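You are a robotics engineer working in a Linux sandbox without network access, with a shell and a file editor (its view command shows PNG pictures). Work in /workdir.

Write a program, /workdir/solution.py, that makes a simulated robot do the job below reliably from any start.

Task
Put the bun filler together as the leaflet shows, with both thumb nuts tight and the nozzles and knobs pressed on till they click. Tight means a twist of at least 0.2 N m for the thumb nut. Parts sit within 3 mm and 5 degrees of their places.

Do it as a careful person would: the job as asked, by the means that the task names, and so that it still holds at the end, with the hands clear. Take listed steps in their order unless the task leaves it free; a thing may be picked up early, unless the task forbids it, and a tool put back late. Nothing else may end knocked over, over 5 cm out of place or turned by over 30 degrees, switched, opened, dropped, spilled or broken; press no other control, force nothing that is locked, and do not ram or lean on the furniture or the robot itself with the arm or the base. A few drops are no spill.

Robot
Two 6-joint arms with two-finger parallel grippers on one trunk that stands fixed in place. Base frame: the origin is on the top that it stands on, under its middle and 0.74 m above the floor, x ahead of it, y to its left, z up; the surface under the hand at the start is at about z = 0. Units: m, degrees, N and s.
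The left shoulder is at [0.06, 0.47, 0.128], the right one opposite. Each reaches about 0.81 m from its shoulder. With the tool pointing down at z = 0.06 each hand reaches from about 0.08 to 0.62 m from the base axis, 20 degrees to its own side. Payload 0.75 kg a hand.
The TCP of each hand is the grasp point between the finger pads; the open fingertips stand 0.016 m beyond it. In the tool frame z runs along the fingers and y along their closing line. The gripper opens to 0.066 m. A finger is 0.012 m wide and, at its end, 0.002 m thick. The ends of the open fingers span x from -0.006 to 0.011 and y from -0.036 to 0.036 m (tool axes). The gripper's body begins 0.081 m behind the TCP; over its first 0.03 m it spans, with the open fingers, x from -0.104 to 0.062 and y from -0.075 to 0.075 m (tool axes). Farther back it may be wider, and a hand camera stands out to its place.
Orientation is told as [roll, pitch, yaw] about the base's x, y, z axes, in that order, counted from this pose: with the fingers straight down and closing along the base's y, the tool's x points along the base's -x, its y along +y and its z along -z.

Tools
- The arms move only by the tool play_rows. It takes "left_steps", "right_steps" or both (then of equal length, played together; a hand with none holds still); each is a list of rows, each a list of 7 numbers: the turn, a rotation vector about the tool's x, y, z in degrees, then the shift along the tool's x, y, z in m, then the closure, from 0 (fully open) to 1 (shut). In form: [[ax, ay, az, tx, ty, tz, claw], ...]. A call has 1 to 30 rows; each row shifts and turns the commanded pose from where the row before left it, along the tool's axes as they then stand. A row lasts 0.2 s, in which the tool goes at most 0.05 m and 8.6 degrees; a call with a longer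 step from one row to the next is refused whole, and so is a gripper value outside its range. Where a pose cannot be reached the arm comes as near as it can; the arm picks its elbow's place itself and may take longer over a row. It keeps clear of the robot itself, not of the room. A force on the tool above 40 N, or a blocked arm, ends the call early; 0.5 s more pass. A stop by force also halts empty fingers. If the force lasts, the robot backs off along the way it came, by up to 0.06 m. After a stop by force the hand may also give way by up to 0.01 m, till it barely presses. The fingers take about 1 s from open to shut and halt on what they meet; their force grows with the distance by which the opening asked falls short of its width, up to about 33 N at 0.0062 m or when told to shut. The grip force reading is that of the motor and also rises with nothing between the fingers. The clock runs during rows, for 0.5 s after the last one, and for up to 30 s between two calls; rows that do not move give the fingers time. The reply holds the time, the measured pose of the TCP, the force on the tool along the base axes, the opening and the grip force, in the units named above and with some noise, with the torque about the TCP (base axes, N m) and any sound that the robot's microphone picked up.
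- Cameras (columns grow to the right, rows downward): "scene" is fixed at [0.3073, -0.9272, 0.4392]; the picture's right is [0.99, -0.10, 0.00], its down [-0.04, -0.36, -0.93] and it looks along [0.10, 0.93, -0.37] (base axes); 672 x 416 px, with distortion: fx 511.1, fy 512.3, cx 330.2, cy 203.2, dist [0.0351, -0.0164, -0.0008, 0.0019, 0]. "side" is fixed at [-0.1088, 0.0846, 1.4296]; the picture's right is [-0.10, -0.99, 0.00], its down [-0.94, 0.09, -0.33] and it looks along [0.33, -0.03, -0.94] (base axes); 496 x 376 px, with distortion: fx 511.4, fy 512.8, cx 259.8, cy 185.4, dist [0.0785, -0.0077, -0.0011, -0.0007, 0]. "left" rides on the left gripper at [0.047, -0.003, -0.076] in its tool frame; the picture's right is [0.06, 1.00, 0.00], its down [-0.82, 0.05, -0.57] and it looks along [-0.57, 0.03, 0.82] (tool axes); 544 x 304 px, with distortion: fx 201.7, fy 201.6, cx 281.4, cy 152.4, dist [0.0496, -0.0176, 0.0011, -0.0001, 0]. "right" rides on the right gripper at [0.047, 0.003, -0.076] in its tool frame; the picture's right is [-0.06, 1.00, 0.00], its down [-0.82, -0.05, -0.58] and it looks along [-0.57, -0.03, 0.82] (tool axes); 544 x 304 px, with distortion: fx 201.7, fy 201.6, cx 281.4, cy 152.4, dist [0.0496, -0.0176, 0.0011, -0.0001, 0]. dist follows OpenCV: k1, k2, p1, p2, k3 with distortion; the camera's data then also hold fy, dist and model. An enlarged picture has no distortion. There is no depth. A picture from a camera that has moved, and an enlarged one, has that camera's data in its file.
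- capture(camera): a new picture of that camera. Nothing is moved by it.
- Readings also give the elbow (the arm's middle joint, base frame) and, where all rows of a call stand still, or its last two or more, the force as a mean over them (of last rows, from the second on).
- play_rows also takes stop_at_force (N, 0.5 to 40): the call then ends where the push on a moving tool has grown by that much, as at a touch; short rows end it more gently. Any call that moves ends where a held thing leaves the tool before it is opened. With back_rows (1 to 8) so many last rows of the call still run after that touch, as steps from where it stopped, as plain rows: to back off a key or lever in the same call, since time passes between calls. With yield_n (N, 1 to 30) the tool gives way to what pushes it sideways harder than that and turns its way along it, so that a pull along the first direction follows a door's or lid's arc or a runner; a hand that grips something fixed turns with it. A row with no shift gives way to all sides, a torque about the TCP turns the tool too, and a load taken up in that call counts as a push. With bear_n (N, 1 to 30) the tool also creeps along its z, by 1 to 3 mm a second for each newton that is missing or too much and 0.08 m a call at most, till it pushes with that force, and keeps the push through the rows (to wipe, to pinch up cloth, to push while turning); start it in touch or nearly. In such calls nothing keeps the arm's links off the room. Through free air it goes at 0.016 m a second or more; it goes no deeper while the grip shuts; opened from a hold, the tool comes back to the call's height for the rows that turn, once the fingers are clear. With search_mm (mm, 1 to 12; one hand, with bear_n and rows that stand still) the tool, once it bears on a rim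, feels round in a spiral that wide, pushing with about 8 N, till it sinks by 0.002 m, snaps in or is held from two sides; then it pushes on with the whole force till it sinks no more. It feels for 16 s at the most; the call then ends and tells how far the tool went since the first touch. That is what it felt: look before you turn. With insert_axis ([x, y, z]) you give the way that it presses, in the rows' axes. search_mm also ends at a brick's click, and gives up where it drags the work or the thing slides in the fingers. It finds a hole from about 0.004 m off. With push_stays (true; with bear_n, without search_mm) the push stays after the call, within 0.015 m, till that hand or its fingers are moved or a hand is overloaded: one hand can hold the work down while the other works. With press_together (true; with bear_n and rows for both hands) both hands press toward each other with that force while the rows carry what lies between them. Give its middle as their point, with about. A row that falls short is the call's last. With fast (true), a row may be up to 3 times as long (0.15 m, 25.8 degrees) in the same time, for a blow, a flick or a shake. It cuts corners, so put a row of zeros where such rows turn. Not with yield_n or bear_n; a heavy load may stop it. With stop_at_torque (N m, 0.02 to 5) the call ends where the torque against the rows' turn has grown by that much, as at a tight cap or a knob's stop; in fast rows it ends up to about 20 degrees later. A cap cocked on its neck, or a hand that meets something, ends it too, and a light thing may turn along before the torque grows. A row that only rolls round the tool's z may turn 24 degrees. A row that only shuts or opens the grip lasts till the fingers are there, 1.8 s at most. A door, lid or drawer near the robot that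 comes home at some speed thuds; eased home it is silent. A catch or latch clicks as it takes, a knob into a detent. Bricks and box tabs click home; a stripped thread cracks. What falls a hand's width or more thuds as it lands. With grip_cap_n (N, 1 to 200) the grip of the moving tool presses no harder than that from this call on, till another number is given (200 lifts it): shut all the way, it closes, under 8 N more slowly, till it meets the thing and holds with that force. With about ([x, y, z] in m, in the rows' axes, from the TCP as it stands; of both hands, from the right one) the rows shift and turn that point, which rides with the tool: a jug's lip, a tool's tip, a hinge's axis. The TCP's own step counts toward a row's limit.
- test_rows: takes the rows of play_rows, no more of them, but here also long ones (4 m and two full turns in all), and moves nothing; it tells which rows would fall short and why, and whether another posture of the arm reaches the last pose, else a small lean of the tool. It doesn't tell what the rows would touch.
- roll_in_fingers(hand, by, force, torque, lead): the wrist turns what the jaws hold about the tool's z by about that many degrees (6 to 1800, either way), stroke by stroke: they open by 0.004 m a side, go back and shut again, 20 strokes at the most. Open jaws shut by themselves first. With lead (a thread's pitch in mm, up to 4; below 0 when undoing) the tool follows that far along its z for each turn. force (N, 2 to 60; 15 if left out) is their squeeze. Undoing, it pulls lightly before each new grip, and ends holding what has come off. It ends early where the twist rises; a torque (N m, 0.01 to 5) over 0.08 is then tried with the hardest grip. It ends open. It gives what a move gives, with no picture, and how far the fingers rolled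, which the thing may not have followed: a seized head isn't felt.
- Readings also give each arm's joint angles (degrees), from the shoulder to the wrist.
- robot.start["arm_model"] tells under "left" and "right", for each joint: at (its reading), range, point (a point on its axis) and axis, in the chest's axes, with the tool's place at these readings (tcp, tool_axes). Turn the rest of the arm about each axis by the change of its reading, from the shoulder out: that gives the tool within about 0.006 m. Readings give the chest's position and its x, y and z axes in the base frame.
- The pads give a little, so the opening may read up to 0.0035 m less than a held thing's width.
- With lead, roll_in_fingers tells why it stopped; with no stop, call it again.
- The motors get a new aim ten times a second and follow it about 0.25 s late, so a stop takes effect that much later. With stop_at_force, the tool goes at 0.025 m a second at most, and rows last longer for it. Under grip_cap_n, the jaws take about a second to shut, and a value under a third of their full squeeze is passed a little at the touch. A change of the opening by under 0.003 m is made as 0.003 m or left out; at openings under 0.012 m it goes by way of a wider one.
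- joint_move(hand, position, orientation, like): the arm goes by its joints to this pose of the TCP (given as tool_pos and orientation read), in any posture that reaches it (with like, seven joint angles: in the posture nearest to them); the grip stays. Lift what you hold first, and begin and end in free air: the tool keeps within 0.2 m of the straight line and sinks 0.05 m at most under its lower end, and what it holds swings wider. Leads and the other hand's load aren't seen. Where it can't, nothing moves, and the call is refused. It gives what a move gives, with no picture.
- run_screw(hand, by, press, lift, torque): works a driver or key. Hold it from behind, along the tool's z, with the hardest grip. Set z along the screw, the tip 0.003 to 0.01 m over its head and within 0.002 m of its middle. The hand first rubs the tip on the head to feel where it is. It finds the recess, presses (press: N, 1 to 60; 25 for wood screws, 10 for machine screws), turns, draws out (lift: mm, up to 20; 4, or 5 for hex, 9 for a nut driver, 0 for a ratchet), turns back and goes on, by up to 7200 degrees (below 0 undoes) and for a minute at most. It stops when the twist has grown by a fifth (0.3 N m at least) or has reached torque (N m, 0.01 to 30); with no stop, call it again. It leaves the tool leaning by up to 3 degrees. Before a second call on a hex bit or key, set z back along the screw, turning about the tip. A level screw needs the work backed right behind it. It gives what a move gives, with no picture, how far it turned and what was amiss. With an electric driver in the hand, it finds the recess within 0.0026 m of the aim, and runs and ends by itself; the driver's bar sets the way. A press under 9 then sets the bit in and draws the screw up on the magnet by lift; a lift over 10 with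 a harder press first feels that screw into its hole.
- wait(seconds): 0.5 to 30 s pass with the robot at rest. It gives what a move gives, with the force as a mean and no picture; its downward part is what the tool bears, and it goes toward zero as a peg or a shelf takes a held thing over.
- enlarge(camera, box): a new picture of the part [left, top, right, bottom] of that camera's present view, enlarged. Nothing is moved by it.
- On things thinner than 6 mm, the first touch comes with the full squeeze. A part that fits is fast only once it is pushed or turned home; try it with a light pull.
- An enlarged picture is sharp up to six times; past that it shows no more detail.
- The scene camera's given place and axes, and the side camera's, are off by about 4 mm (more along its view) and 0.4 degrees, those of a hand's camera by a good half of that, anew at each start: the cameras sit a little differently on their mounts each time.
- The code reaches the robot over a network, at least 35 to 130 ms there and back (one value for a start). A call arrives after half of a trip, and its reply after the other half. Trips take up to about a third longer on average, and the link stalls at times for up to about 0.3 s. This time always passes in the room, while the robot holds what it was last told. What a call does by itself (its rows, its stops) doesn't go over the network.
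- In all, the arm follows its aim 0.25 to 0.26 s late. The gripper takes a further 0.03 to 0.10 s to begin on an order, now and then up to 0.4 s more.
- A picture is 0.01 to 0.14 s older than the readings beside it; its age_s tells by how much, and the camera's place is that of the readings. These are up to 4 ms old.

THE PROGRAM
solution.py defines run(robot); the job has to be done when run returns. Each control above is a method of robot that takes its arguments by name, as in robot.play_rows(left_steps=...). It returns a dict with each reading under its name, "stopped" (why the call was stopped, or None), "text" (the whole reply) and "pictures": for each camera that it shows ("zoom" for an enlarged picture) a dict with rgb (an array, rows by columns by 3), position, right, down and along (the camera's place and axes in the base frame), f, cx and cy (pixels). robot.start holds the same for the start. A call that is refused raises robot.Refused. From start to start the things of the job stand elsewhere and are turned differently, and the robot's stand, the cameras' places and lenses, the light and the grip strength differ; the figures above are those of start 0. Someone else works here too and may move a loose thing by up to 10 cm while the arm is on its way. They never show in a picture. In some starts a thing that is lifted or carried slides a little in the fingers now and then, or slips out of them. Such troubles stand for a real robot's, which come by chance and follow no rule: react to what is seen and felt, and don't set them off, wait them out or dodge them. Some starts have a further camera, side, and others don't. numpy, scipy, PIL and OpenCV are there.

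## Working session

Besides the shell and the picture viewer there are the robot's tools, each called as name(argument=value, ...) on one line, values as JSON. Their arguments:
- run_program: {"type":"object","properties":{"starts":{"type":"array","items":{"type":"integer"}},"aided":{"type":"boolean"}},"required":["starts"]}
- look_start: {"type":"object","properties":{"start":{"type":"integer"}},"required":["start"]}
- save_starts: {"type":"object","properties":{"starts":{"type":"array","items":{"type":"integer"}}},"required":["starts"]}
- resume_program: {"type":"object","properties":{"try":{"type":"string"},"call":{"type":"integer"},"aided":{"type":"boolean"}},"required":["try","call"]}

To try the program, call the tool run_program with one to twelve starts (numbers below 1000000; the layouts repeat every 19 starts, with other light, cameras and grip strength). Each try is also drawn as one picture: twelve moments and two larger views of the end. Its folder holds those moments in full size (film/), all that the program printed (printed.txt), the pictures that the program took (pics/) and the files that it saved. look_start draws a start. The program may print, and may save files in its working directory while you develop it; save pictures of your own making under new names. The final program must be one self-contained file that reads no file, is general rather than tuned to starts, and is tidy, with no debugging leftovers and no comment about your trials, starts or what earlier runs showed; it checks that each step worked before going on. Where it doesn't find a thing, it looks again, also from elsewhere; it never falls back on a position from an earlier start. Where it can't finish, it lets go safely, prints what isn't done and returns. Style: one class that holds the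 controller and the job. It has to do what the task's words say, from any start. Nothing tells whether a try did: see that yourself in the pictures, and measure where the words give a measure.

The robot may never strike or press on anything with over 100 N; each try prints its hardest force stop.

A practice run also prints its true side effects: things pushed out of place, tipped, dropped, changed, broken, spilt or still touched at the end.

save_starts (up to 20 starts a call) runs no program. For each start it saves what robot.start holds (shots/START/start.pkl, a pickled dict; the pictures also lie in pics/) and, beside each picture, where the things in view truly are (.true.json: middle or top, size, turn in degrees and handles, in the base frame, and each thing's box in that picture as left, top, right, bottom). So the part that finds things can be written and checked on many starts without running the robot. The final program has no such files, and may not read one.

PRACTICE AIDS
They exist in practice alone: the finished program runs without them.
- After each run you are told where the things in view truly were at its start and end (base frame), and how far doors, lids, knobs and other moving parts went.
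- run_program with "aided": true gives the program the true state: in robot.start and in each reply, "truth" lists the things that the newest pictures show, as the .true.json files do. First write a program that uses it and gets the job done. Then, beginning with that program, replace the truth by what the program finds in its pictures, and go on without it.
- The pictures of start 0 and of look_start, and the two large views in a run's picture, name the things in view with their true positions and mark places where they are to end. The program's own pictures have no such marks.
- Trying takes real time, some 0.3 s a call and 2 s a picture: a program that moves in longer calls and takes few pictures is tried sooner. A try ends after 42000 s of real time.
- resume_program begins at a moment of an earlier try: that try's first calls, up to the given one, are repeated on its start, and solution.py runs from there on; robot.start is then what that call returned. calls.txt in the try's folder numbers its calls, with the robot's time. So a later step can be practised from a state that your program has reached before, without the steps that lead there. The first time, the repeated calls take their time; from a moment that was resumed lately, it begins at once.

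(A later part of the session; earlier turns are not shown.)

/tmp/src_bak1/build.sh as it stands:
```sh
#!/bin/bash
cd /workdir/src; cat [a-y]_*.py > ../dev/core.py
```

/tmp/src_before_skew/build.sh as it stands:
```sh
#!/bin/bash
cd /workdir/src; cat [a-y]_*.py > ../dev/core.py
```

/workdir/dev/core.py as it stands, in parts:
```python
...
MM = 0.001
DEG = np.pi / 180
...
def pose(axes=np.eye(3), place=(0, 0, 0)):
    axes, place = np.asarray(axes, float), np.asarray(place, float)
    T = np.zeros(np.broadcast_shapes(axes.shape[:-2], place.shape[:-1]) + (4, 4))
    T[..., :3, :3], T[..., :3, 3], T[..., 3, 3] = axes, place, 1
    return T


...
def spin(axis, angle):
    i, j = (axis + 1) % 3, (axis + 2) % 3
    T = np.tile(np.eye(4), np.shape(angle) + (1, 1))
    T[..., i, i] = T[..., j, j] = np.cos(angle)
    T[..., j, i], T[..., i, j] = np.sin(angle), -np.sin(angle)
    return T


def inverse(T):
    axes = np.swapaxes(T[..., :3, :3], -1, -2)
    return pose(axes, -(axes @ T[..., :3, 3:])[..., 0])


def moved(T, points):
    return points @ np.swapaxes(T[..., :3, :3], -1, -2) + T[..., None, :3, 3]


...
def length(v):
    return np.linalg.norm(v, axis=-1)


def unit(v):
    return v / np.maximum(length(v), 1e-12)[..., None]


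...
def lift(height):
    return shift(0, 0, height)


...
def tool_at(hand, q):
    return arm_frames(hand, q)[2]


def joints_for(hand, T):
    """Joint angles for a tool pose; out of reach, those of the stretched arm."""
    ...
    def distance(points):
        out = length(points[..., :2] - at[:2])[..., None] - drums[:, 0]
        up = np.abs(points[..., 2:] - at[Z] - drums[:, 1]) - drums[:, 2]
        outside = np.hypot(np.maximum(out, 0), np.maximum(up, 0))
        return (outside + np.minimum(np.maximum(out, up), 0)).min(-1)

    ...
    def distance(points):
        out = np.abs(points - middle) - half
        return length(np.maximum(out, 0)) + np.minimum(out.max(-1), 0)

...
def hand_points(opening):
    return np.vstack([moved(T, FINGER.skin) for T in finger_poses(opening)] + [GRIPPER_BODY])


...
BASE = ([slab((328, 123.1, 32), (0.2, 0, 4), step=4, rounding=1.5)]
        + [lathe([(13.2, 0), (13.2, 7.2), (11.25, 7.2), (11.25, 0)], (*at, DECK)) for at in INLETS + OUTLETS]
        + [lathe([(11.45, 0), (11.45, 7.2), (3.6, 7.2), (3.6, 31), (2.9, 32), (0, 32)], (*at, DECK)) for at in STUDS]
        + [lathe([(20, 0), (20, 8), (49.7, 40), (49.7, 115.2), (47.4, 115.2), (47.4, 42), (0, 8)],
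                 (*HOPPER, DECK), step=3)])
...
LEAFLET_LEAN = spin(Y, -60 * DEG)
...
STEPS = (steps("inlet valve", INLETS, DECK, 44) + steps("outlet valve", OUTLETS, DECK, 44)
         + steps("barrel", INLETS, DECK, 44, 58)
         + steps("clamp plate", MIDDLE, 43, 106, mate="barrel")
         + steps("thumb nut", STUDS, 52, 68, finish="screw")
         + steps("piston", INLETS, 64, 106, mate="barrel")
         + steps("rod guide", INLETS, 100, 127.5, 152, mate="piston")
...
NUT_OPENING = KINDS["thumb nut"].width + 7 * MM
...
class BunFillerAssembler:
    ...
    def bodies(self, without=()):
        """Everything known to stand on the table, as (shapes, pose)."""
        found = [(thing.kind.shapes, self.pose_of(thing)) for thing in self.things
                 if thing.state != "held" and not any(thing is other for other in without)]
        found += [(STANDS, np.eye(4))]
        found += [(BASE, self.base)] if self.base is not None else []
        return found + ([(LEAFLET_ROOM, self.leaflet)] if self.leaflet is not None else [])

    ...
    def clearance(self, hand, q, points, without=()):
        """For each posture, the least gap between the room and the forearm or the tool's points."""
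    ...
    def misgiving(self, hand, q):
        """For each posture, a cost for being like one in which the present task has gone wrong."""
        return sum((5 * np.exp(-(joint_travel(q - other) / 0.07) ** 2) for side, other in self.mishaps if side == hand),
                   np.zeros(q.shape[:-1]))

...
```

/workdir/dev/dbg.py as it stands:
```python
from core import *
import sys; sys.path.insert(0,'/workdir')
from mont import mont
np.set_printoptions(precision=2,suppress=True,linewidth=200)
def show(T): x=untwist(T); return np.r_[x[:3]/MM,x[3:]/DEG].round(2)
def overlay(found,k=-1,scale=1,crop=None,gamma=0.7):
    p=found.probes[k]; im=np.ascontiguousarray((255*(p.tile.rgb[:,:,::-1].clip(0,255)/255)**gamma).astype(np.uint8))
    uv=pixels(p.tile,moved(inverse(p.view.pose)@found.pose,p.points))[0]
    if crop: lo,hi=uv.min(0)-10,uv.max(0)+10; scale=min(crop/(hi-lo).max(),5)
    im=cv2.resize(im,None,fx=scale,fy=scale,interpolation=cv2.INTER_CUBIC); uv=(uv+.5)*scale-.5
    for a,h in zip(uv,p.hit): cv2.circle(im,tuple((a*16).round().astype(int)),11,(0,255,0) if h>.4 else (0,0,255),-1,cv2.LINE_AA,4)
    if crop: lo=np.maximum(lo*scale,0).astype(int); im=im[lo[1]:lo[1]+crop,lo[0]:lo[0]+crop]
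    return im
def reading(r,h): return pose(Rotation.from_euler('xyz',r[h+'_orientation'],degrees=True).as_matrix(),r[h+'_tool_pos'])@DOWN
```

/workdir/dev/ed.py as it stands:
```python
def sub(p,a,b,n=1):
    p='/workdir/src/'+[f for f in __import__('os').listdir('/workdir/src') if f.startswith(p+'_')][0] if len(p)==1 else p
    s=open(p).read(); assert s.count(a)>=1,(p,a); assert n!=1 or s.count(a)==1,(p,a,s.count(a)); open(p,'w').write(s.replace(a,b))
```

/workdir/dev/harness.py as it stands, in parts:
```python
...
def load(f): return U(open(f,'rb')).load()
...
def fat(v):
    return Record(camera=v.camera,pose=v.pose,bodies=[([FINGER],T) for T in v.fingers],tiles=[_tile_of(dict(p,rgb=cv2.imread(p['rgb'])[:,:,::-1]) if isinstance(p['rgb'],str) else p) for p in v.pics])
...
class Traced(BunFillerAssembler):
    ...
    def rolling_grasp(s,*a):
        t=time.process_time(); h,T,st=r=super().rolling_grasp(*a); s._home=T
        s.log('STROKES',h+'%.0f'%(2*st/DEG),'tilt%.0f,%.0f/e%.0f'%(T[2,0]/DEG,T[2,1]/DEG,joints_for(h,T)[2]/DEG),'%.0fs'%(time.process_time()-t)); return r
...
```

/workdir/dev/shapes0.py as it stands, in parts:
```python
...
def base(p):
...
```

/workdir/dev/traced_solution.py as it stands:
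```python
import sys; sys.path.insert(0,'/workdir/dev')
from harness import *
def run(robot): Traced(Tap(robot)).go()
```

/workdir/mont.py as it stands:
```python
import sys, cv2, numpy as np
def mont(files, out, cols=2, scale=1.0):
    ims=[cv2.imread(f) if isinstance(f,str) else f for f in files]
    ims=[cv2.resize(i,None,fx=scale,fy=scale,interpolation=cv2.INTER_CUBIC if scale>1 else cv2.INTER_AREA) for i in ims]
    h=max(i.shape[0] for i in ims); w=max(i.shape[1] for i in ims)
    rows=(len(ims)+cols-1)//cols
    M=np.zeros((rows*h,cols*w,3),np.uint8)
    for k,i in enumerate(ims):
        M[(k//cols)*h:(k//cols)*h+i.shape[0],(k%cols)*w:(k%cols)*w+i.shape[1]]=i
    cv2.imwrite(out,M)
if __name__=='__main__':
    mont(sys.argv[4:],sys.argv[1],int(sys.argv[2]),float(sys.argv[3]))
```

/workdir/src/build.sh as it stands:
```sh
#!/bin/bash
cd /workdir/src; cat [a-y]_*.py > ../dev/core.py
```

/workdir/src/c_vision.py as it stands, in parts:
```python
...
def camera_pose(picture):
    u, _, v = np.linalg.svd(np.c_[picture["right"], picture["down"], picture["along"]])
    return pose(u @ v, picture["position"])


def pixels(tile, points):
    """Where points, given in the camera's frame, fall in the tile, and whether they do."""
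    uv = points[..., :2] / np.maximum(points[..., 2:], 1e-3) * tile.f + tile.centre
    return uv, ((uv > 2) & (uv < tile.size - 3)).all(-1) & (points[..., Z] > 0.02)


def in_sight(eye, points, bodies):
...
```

View /workdir/runs/051_start37/film.png

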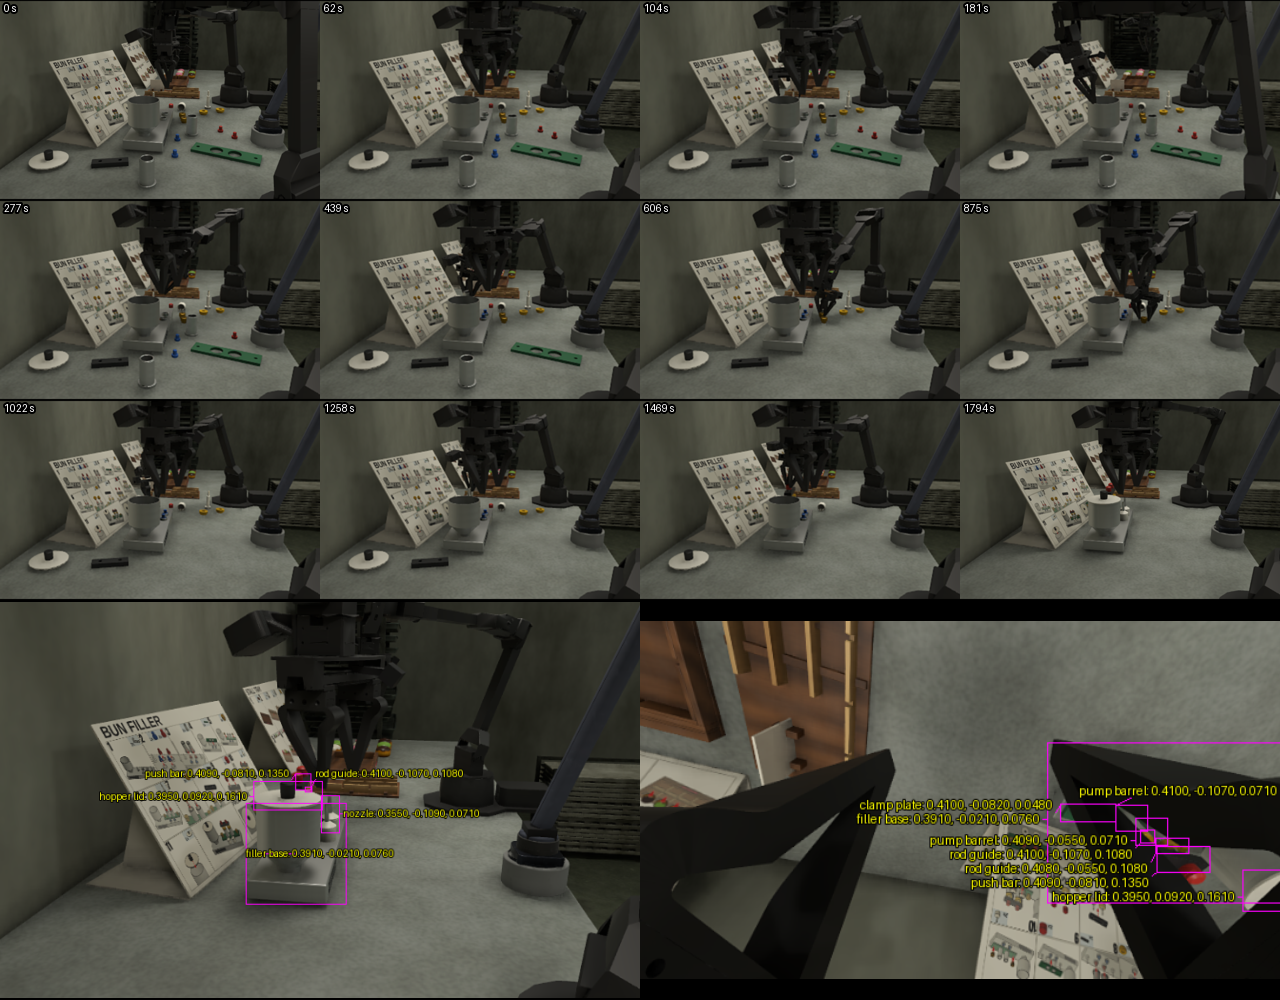

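```bash
cd /workdir; ./tx 051 37 618 628 right | cut -c1-260; grep -A22 "^--- 625 " runs/051_start37/texts.txt | cut -c1-400; cat > dev/t68.py <<'E'
from harness import *
s=BunFillerAssembler.__new__(BunFillerAssembler); vars(s).update(load('/workdir/runs/051_start37/ck_pre8.pkl')['st'])
a=s.arms['right']; print(a.offset/DEG); nut=a.held; nut.state='loose'; seat=s.base@STEPS[8].seat; nut.pose=lift(.008)@seat; a.held=None
h,T,sw=s.rolling_grasp(nut,seat); print(h,joints_for(h,T)/DEG,sw/DEG)
pts=hand_points(NUT_OPENING)
for r in range(-80,81,10):
    c=moved(T@spin(Z,r*DEG),pts); out=[]
    for shapes,P in s.bodies([nut]):
        d=np.min([sh.distance(moved(inverse(P),c)) for sh in shapes],0)
        if d.min()<.02: out.append(((P[:3,3]/MM).round().tolist(),round(d.min()/MM,1),(pts[d.argmin()]/MM).round().tolist()))
    print(r,out)
E
cd dev; python t68.py
```

```text
--- 619 right: 4 [0.411,-0.158,0.08] [1.5,1.7,3.8] [-0.17,0.11,-0.02] 0.035 0.0 [42.7,24.3,0.0,84.7,-2.8,68.7,1.8]
--- 620 right: 3 [0.411,-0.1581,0.0776] [1.5,0.8,2.9] [0.06,-0.04,-0.03] 0.035 0.1 [42.7,24.5,0.0,84.9,-2.8,68.4,-57.8]
--- 621 right: 1 [0.4104,-0.1579,0.077] [3.0,3.6,9.1] [-0.2,0.18,0.0] 0.0261 33.0 [42.7,24.5,0.0,85.0,-2.7,68.4,-58.6]
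--- 622 right: 2 [0.4104,-0.1579,0.0769] [-3.3,-2.3,9.1] [0.09,0.04,-0.03] 0.0261 32.7 [42.7,24.5,0.0,85.0,-2.7,68.3,-58.7]
--- 623 right: 6 [0.4127,-0.1602,0.0765] [-0.9,-5.0,9.0] [0.08,0.03,-0.02] 0.0261 33.2 [42.4,24.6,0.0,84.9,-2.7,68.5,60.6]
--- 624 right: 1 [0.4123,-0.1607,0.075] [-2.3,-6.2,7.3] [0.62,-0.07,0.12] 0.0331 0.1 [42.5,24.8,0.0,84.9,-2.9,68.6,61.1]
--- 625 right: 6 [0.4131,-0.1591,0.0737] [-2.0,-0.6,-1.7] [-0.12,0.11,-0.07] 0.0341 0.0 [41.5,24.6,0.0,85.5,-0.3,67.2,-3.6] !stopped in row 6 (right hand): the arm was blocked (hand on something 
--- 626 left: 1 [0.4145,-0.1585,0.0754] [-6.3,-4.2,-2.4] [0.08,-0.2,0.02] 0.0341 0.1 [41.3,24.6,0.0,85.2,0.0,67.3,1.0]
--- 627 right: 1 [0.4147,-0.1591,0.0756] [-6.8,-5.6,-2.4] [0.1,-0.22,-0.03] 0.0421 0.1 [41.1,24.6,0.0,85.1,0.2,67.4,0.8]
--- 628 right: 4 [0.4168,-0.1591,0.1109] [-1.2,0.6,-4.6] [0.13,-0.16,0.01] 0.0421 0.1 [41.0,22.0,0.0,82.2,0.2,71.6,5.9]
--- 625 play_rows {'right_steps': 6}
time_s: 919.4
left_tool_pos: [0.2831, 0.3865, 0.2747]
left_orientation: [0.6, 0.2, -19.2]
left_force: [0.7, 1.1, 0.1]
left_torque: [0.02, 0.03, 0.0]
left_gripper_width: 0.066
left_gripper_force: 0.0
left_joint angles: [21.0, -22.0, 0.0, 103.3, -0.6, 99.0, 1.7]
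left_elbow: [0.0061, 0.4909, 0.4279]
right_tool_pos: [0.4131, -0.1591, 0.0737]
right_orientation: [-0.4, -2.8, 45.1]
right_force: [-2.0, -0.6, -1.7]
right_torque: [-0.12, 0.11, -0.07]
right_gripper_width: 0.0341
right_gripper_force: 0.0
right_joint angles: [41.5, 24.6, 0.0, 85.5, -0.3, 67.2, -3.6]
right_elbow: [0.1941, -0.3512, 0.376]
right joints allow a turn about the tool's z of: [170.0, -170.0]
chest position: [0.0, -0.0, 0.128]
chest axes: [[1.0, 0.0, 0.0], [0.0, 1.0, 0.0], [0.0, 0.0, 1.0]]
stops so far: 1
stopped in row 6 (right hand): the arm was blocked (hand on something outside); the commanded pose is now the measured one
[-1.73  0.01 -0.31  2.92  2.76 -1.68]
right [40.98 23.78 85.46 -0.   70.77  0.  ] 59.99999999999999
-80 [([407.0, -84.0, 43.0], np.float64(12.1), [8.0, -17.0, 16.0]), ([407.0, -111.0, 36.0], np.float64(13.5), [-19.0, -21.0, -28.0]), ([391.0, -23.0, 0.0], np.float64(13.8), [-1.0, 17.0, 16.0])]
-70 [([407.0, -84.0, 43.0], np.float64(12.1), [8.0, 17.0, 16.0]), ([407.0, -111.0, 36.0], np.float64(16.6), [-19.0, -21.0, -28.0]), ([391.0, -23.0, 0.0], np.float64(13.8), [-1.0, 17.0, 16.0])]
-60 [([407.0, -84.0, 43.0], np.float64(12.1), [8.0, 17.0, 16.0]), ([391.0, -23.0, 0.0], np.float64(13.8), [-1.0, 17.0, 16.0])]
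-50 [([407.0, -84.0, 43.0], np.float64(12.1), [8.0, 17.0, 16.0]), ([391.0, -23.0, 0.0], np.float64(13.8), [-1.0, 17.0, 16.0])]
-40 [([407.0, -84.0, 43.0], np.float64(12.1), [8.0, 17.0, 16.0]), ([391.0, -23.0, 0.0], np.float64(13.8), [-1.0, -17.0, 16.0])]
-30 [([407.0, -84.0, 43.0], np.float64(12.1), [8.0, 17.0, 16.0]), ([407.0, -111.0, 36.0], np.float64(17.8), [-19.0, 21.0, -28.0]), ([391.0, -23.0, 0.0], np.float64(13.8), [-1.0, -17.0, 16.0])]
-20 [([407.0, -84.0, 43.0], np.float64(12.1), [8.0, 17.0, 16.0]), ([407.0, -111.0, 36.0], np.float64(14.4), [-19.0, 21.0, -28.0]), ([391.0, -23.0, 0.0], np.float64(13.8), [-1.0, -17.0, 16.0])]
-10 [([407.0, -84.0, 43.0], np.float64(12.1), [8.0, 17.0, 16.0]), ([407.0, -111.0, 36.0], np.float64(10.1), [-17.0, 34.0, -28.0]), ([391.0, -23.0, 0.0], np.float64(13.8), [-1.0, -17.0, 16.0])]
0 [([407.0, -84.0, 43.0], np.float64(12.1), [8.0, 17.0, 16.0]), ([407.0, -111.0, 36.0], np.float64(5.6), [-17.0, 34.0, -28.0]), ([391.0, -23.0, 0.0], np.float64(13.8), [-1.0, -17.0, 16.0])]
10 [([407.0, -84.0, 43.0], np.float64(12.1), [8.0, 17.0, 16.0]), ([407.0, -111.0, 36.0], np.float64(3.5), [-17.0, 34.0, -28.0]), ([391.0, -23.0, 0.0], np.float64(13.8), [-1.0, -17.0, 16.0])]
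20 [([407.0, -84.0, 43.0], np.float64(12.1), [8.0, 17.0, 16.0]), ([407.0, -111.0, 36.0], np.float64(3.7), [-17.0, 34.0, -28.0]), ([391.0, -23.0, 0.0], np.float64(13.8), [-1.0, -17.0, 16.0])]
30 [([407.0, -84.0, 43.0], np.float64(12.1), [8.0, 17.0, 16.0]), ([407.0, -111.0, 36.0], np.float64(6.1), [-17.0, 34.0, -28.0]), ([391.0, -23.0, 0.0], np.float64(13.8), [-1.0, -17.0, 16.0])]
40 [([407.0, -84.0, 43.0], np.float64(12.1), [8.0, 17.0, 16.0]), ([407.0, -111.0, 36.0], np.float64(7.8), [-3.0, 32.0, -22.0]), ([391.0, -23.0, 0.0], np.float64(13.8), [-1.0, -17.0, 16.0])]
50 [([407.0, -84.0, 43.0], np.float64(12.1), [8.0, 17.0, 16.0]), ([407.0, -111.0, 36.0], np.float64(7.4), [6.0, 32.0, -22.0]), ([391.0, -23.0, 0.0], np.float64(13.8), [-1.0, -17.0, 16.0])]
60 [([407.0, -84.0, 43.0], np.float64(12.1), [8.0, 17.0, 16.0]), ([407.0, -111.0, 36.0], np.float64(3.8), [17.0, 33.0, -27.0]), ([391.0, -23.0, 0.0], np.float64(13.8), [-1.0, -17.0, 16.0])]
70 [([407.0, -84.0, 43.0], np.float64(12.1), [8.0, 17.0, 16.0]), ([407.0, -111.0, 36.0], np.float64(2.7), [17.0, 33.0, -27.0]), ([391.0, -23.0, 0.0], np.float64(13.8), [-1.0, -17.0, 16.0])]
80 [([407.0, -84.0, 43.0], np.float64(12.1), [8.0, 17.0, 16.0]), ([407.0, -111.0, 36.0], np.float64(4.2), [17.0, 33.0, -27.0]), ([391.0, -23.0, 0.0], np.float64(13.8), [-1.0, -17.0, 16.0])]
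```

```bash
cd /workdir; cat dev/t56.py; cat > /tmp/e.py <<'E'
from ed import sub
sub('g','''            free = np.abs(tool_at(hand, postures)[:, Z, Y]) < np.sin(8 * DEG)
            free[free] = self.clearance(hand, postures[free], points, [nut]) > 2 * MM
            room = distance_transform_edt(np.r_[False, free, False])[1:-1].clip(max=16) - 1
            middle = np.argmax(room - 0.1 * np.abs(rolls))
            cost = strain + 15 / max(room[middle], 1) + self.misgiving(hand, postures[middle])
            if room[middle] > 1 and cost < best[0]:
                best = cost, hand, tool_at(hand, postures[middle]), 4 * DEG * room[middle]
''','''            level, gap = np.abs(tool_at(hand, postures)[:, Z, Y]) < np.sin(8 * DEG), np.zeros(len(rolls))
            gap[level] = self.clearance(hand, postures[level], points, [nut])
            room = distance_transform_edt(np.r_[False, gap > 2 * MM, False])[1:-1].clip(max=16) - 1
            middle = np.argmax(room - 0.1 * np.abs(rolls))
            swing = 4 * DEG * room[middle]
            if room[middle] > 1:
                narrow = max(1 - gap[np.abs(rolls - rolls[middle]) <= swing].min() / 0.007, 0)
                cost = strain + 15 / room[middle] + narrow + self.misgiving(hand, postures[middle])
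                best = min(best, (cost, hand, tool_at(hand, postures[middle]), swing), key=lambda option: option[0])
''')
E
cd dev; python t56.py > /tmp/old56.txt; cd ..; PYTHONPATH=dev:$PYTHONPATH python /tmp/e.py; bash src/build.sh; cd dev; python t56.py > /tmp/new56.txt; paste -d'\n' /tmp/old56.txt /tmp/new56.txt
```

```text
from t32 import *
for n in range(19):
    out=[]
    for i in (7,8):
        s=world(n,i); step=STEPS[i]; nut=Record(kind=step.kind,pose=s.base@step.seat,state='loose')
        try:
            h,T,st=s.rolling_grasp(nut,s.base@step.seat); out.append(h+'%.0f'%(2*st/DEG)+' tilt%.0f,%.0f/e%.0f'%(T[2,0]/DEG,T[2,1]/DEG,joints_for(h,T)[2]/DEG))
        except RuntimeError as e: out.append('NONE')
    print(n,out,flush=True)
0 ['left32 tilt3,-6/e51', 'right120 tilt0,-0/e75']
0 ['left32 tilt3,-6/e51', 'right120 tilt-2,2/e77']
1 ['left64 tilt6,1/e54', 'right120 tilt0,-0/e84']
1 ['left64 tilt6,1/e54', 'right120 tilt-2,2/e87']
2 ['right56 tilt-3,-0/e64', 'left120 tilt-8,-1/e58']
2 ['right48 tilt-3,-3/e61', 'left120 tilt-8,-1/e58']
3 ['right64 tilt-9,-3/e49', 'right120 tilt0,-0/e84']
3 ['right64 tilt-9,-3/e49', 'right120 tilt-2,2/e86']
4 ['left72 tilt9,-2/e78', 'left88 tilt-6,3/e51']
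4 ['left48 tilt-3,-0/e85', 'left96 tilt-3,6/e51']
5 ['right72 tilt-9,-3/e56', 'right120 tilt0,-0/e91']
5 ['right72 tilt-9,-3/e56', 'right120 tilt-2,2/e93']
6 ['left40 tilt-3,-3/e59', 'right120 tilt-2,-2/e60']
6 ['left40 tilt-3,-3/e59', 'right120 tilt-2,2/e60']
7 ['right72 tilt-9,-3/e50', 'right120 tilt0,-0/e85']
7 ['right72 tilt-9,-3/e50', 'right120 tilt-2,2/e87']
8 ['right64 tilt-6,-4/e54', 'right120 tilt0,-0/e89']
8 ['right64 tilt-6,-4/e54', 'right120 tilt-2,2/e91']
9 ['left72 tilt9,1/e60', 'right120 tilt-4,-0/e62']
9 ['left72 tilt9,1/e60', 'right120 tilt-4,-0/e62']
10 ['left40 tilt0,-6/e56', 'right120 tilt0,-0/e66']
10 ['left40 tilt0,-6/e56', 'right120 tilt-2,2/e69']
11 ['left64 tilt6,1/e54', 'right120 tilt0,-0/e84']
11 ['left64 tilt6,1/e54', 'right120 tilt-2,2/e87']
12 ['left32 tilt3,-6/e42', 'right120 tilt0,-0/e63']
12 ['left32 tilt3,-6/e42', 'right120 tilt-2,2/e66']
13 ['right64 tilt-9,-3/e49', 'right120 tilt0,-0/e84']
13 ['right64 tilt-9,-3/e49', 'right120 tilt-2,2/e86']
14 ['left40 tilt-4,-6/e57', 'right120 tilt-0,-0/e70']
14 ['left40 tilt-4,-6/e57', 'right120 tilt-2,2/e73']
15 ['right64 tilt-9,-3/e49', 'right120 tilt0,-0/e84']
15 ['right64 tilt-9,-3/e49', 'right120 tilt-2,2/e86']
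16 ['right64 tilt-9,-3/e49', 'right120 tilt0,-0/e84']
16 ['right64 tilt-9,-3/e49', 'right120 tilt-2,2/e86']
17 ['right64 tilt-9,-3/e50', 'right120 tilt0,-0/e85']
17 ['right64 tilt-9,-3/e50', 'right120 tilt-2,2/e87']
18 ['right56 tilt-12,-1/e52', 'right120 tilt-0,-0/e83']
18 ['right64 tilt-9,-3/e47', 'right120 tilt-2,2/e85']
```

```bash
cd /workdir/dev; cat > t69.py <<'E'
from harness import *
ims=[]
for run in ('051_start43','051_start25','051_start26','051_start46','051_start28','051_start30','051_start34','051_start37'):
    st=load(f'/workdir/runs/{run}/ck_search.pkl')['st']; L=st['leaflet']@LEAFLET_LEAN
    u,v=np.meshgrid(np.linspace(.21,-.21,560),np.linspace(.3,0,400)); P=moved(L,np.c_[v.ravel(),u.ravel(),0*u.ravel()]); best=np.zeros(len(P)); out=np.zeros((len(P),3))
    for w in st['views']:
        view=fat(w['view']); t=view.tiles[0]; uv,ins=pixels(t,moved(inverse(view.pose),P)); r=view.pose[:3,3]-P
        sc=ins*np.maximum(unit(r)@L[:3,2],0)/length(r)**2; sc[sc>0]*=in_sight(view.pose[:3,3],P[sc>0],view.bodies+[(BASE,st['base'])])
        px=cv2.remap(t.rgb,uv.reshape(400,560,2).astype(np.float32),None,cv2.INTER_CUBIC).reshape(-1,3); k=sc>best; out[k]=px[k]; best[k]=sc[k]
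    cv2.imwrite(f'/workdir/v/l_{run}.png',(out.reshape(400,560,3)[:,:,::-1]*230/np.percentile(out,90)).clip(0,255))
E
python t69.py; cd ..; python mont.py v/a.png 3 1 v/l_051*.png
```

```text
[ WARN:0@1.009] global loadsave.cpp:1063 imwrite_ Unsupported depth image for selected encoder is fallbacked to CV_8U.
```

View /workdir/v/a.png

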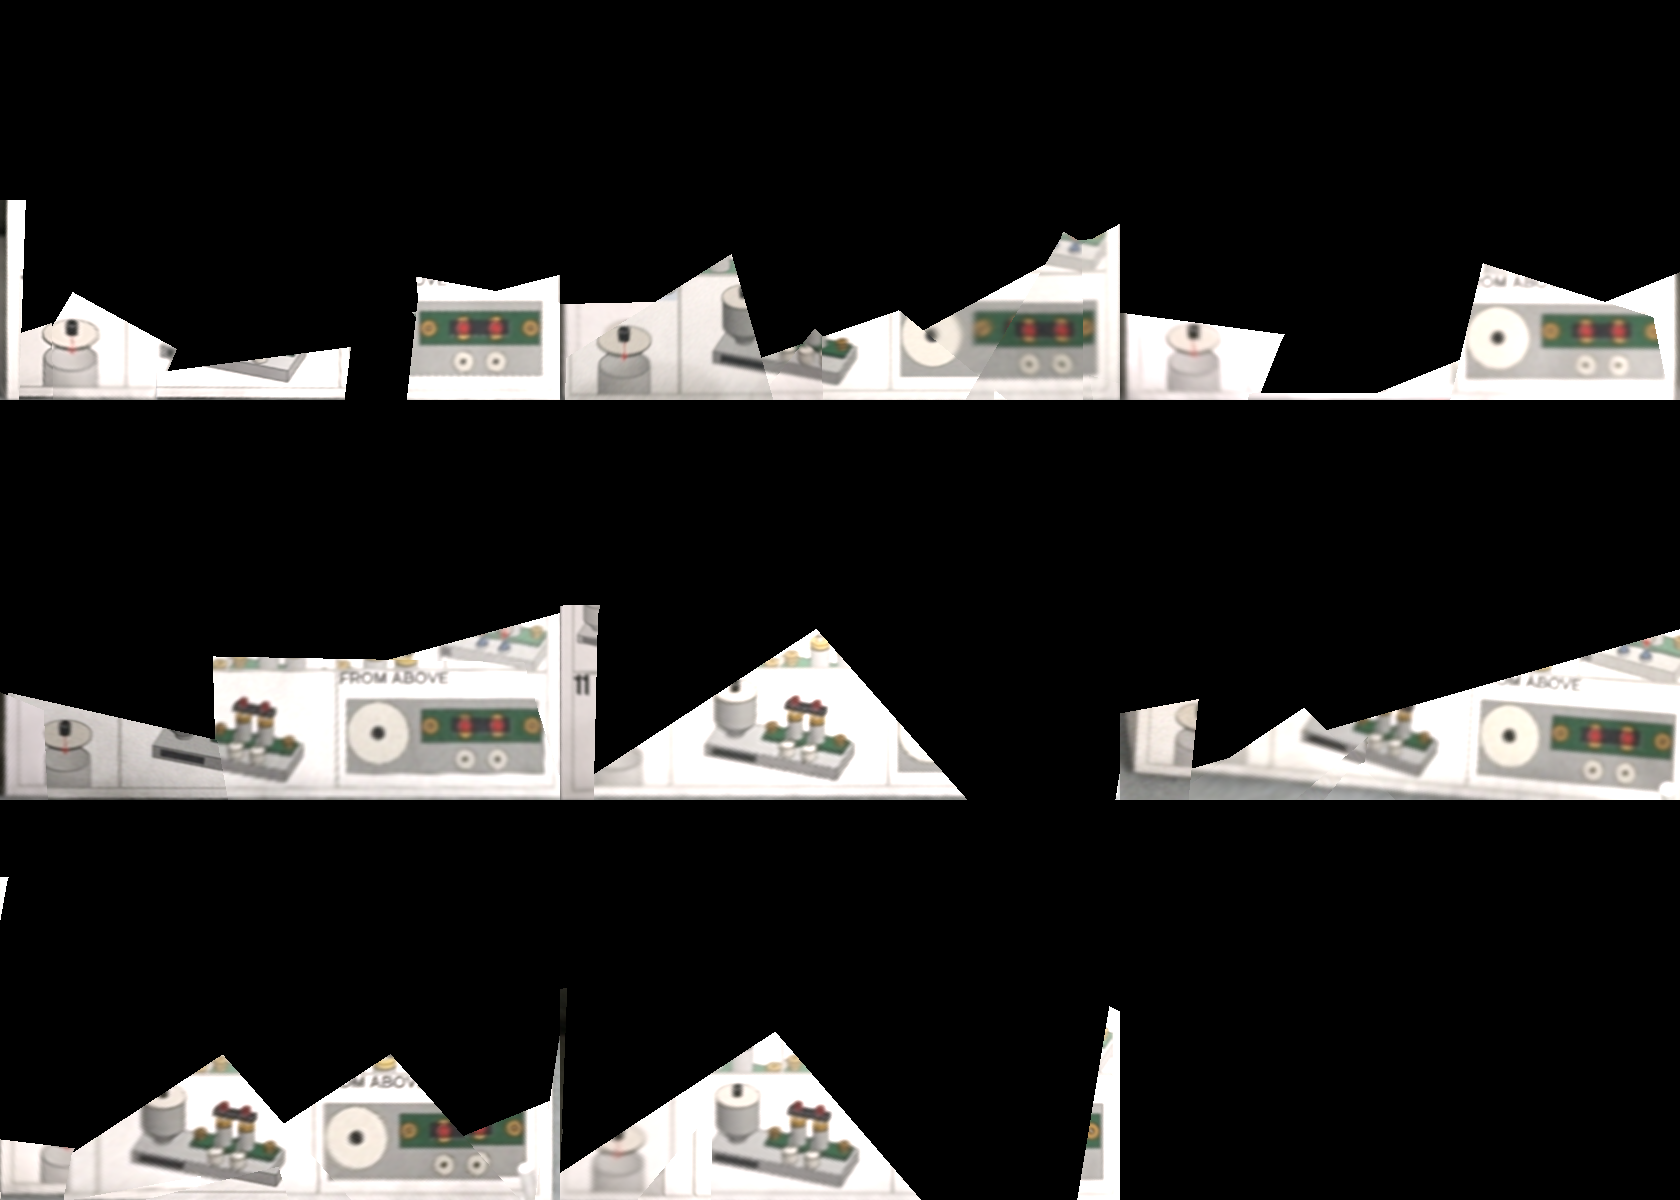

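```bash
cd /workdir/dev; cat > t69.py <<'E'
from harness import *
import json,glob
from t63 import pic
for run in ('051_start43','051_start25','051_start26','051_start46','051_start28','051_start30','051_start34','051_start37'):
    st=load(f'/workdir/runs/{run}/ck_search.pkl')['st']; L=st['leaflet']@LEAFLET_LEAN
    u,v=np.meshgrid(np.linspace(.22,-.22,560),np.linspace(.31,-.01,400)); P=moved(L,np.c_[v.ravel(),u.ravel(),0*u.ravel()]); best=0,None
    for f in glob.glob(f'/workdir/runs/{run}/pics/0[0-6]*.json'):
        j=json.load(open(f)); C=camera_pose(j); im=cv2.imread(f[:-4]+'png'); p=moved(inverse(C),P); uv=p[:,:2]/p[:,2:]*j['f']+(j['cx'],j['cy'])
        ins=((uv>0)&(uv<im.shape[1::-1])).all(1)&(p[:,2]>0); r=C[:3,3]-P; sc=ins.mean()**4*(j['f']**2*np.maximum(unit(r)@L[:3,2],0)/length(r)**2).mean()
        if sc>best[0]: best=sc,cv2.remap(im,uv.reshape(400,560,2).astype(np.float32),None,cv2.INTER_CUBIC)
    cv2.imwrite(f'/workdir/v/l_{run}.png',best[1])
E
ls ../runs/051_start43/pics | head -3; python t69.py; cd ..; python mont.py v/a.png 3 1 v/l_051*.png; ls v | grep -i leaf; ls runs | head
```

```text
000_left.json
000_left.png
000_right.json
002_start1
003_start0
004_start0
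005_start0
005_start21
006_start0
006_start19
006_start3
007_start0
008_start0
```

View /workdir/v/a.png

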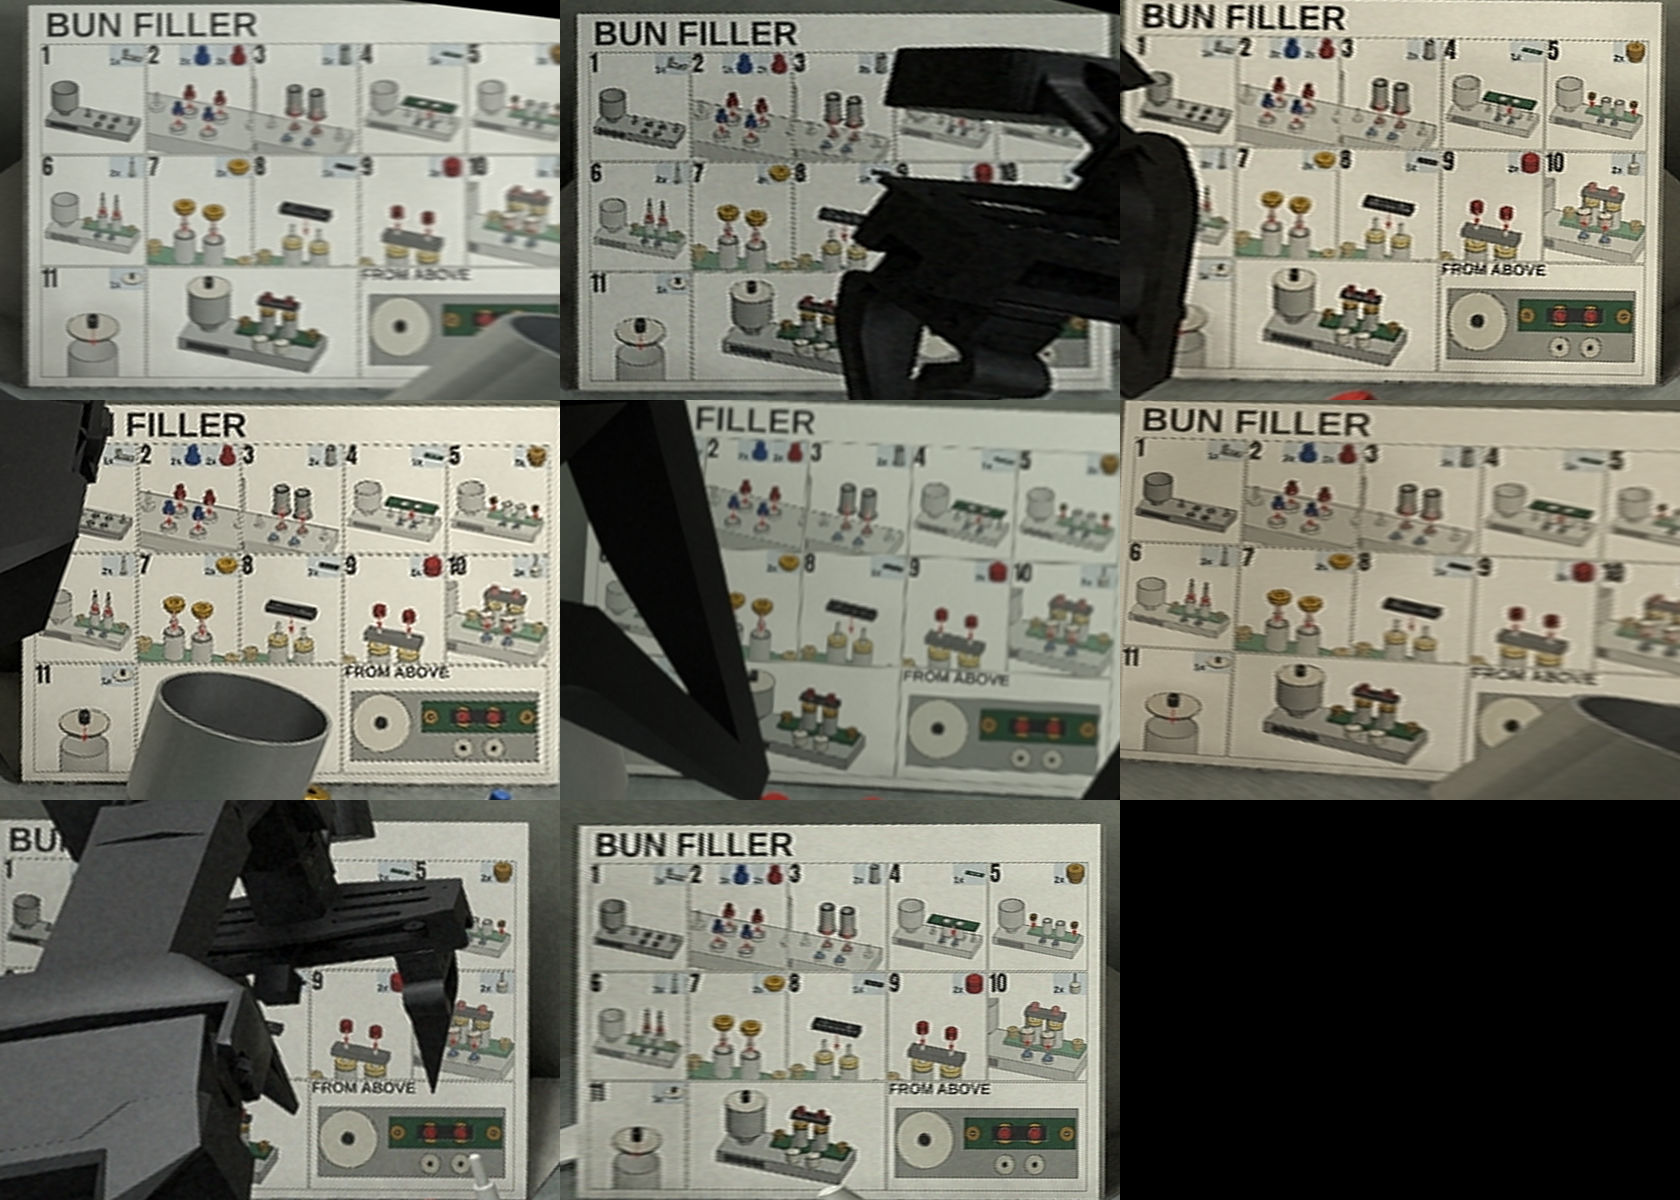

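```bash
cd /workdir; cp dev/traced_solution.py solution.py
```

```text
(no output)
```

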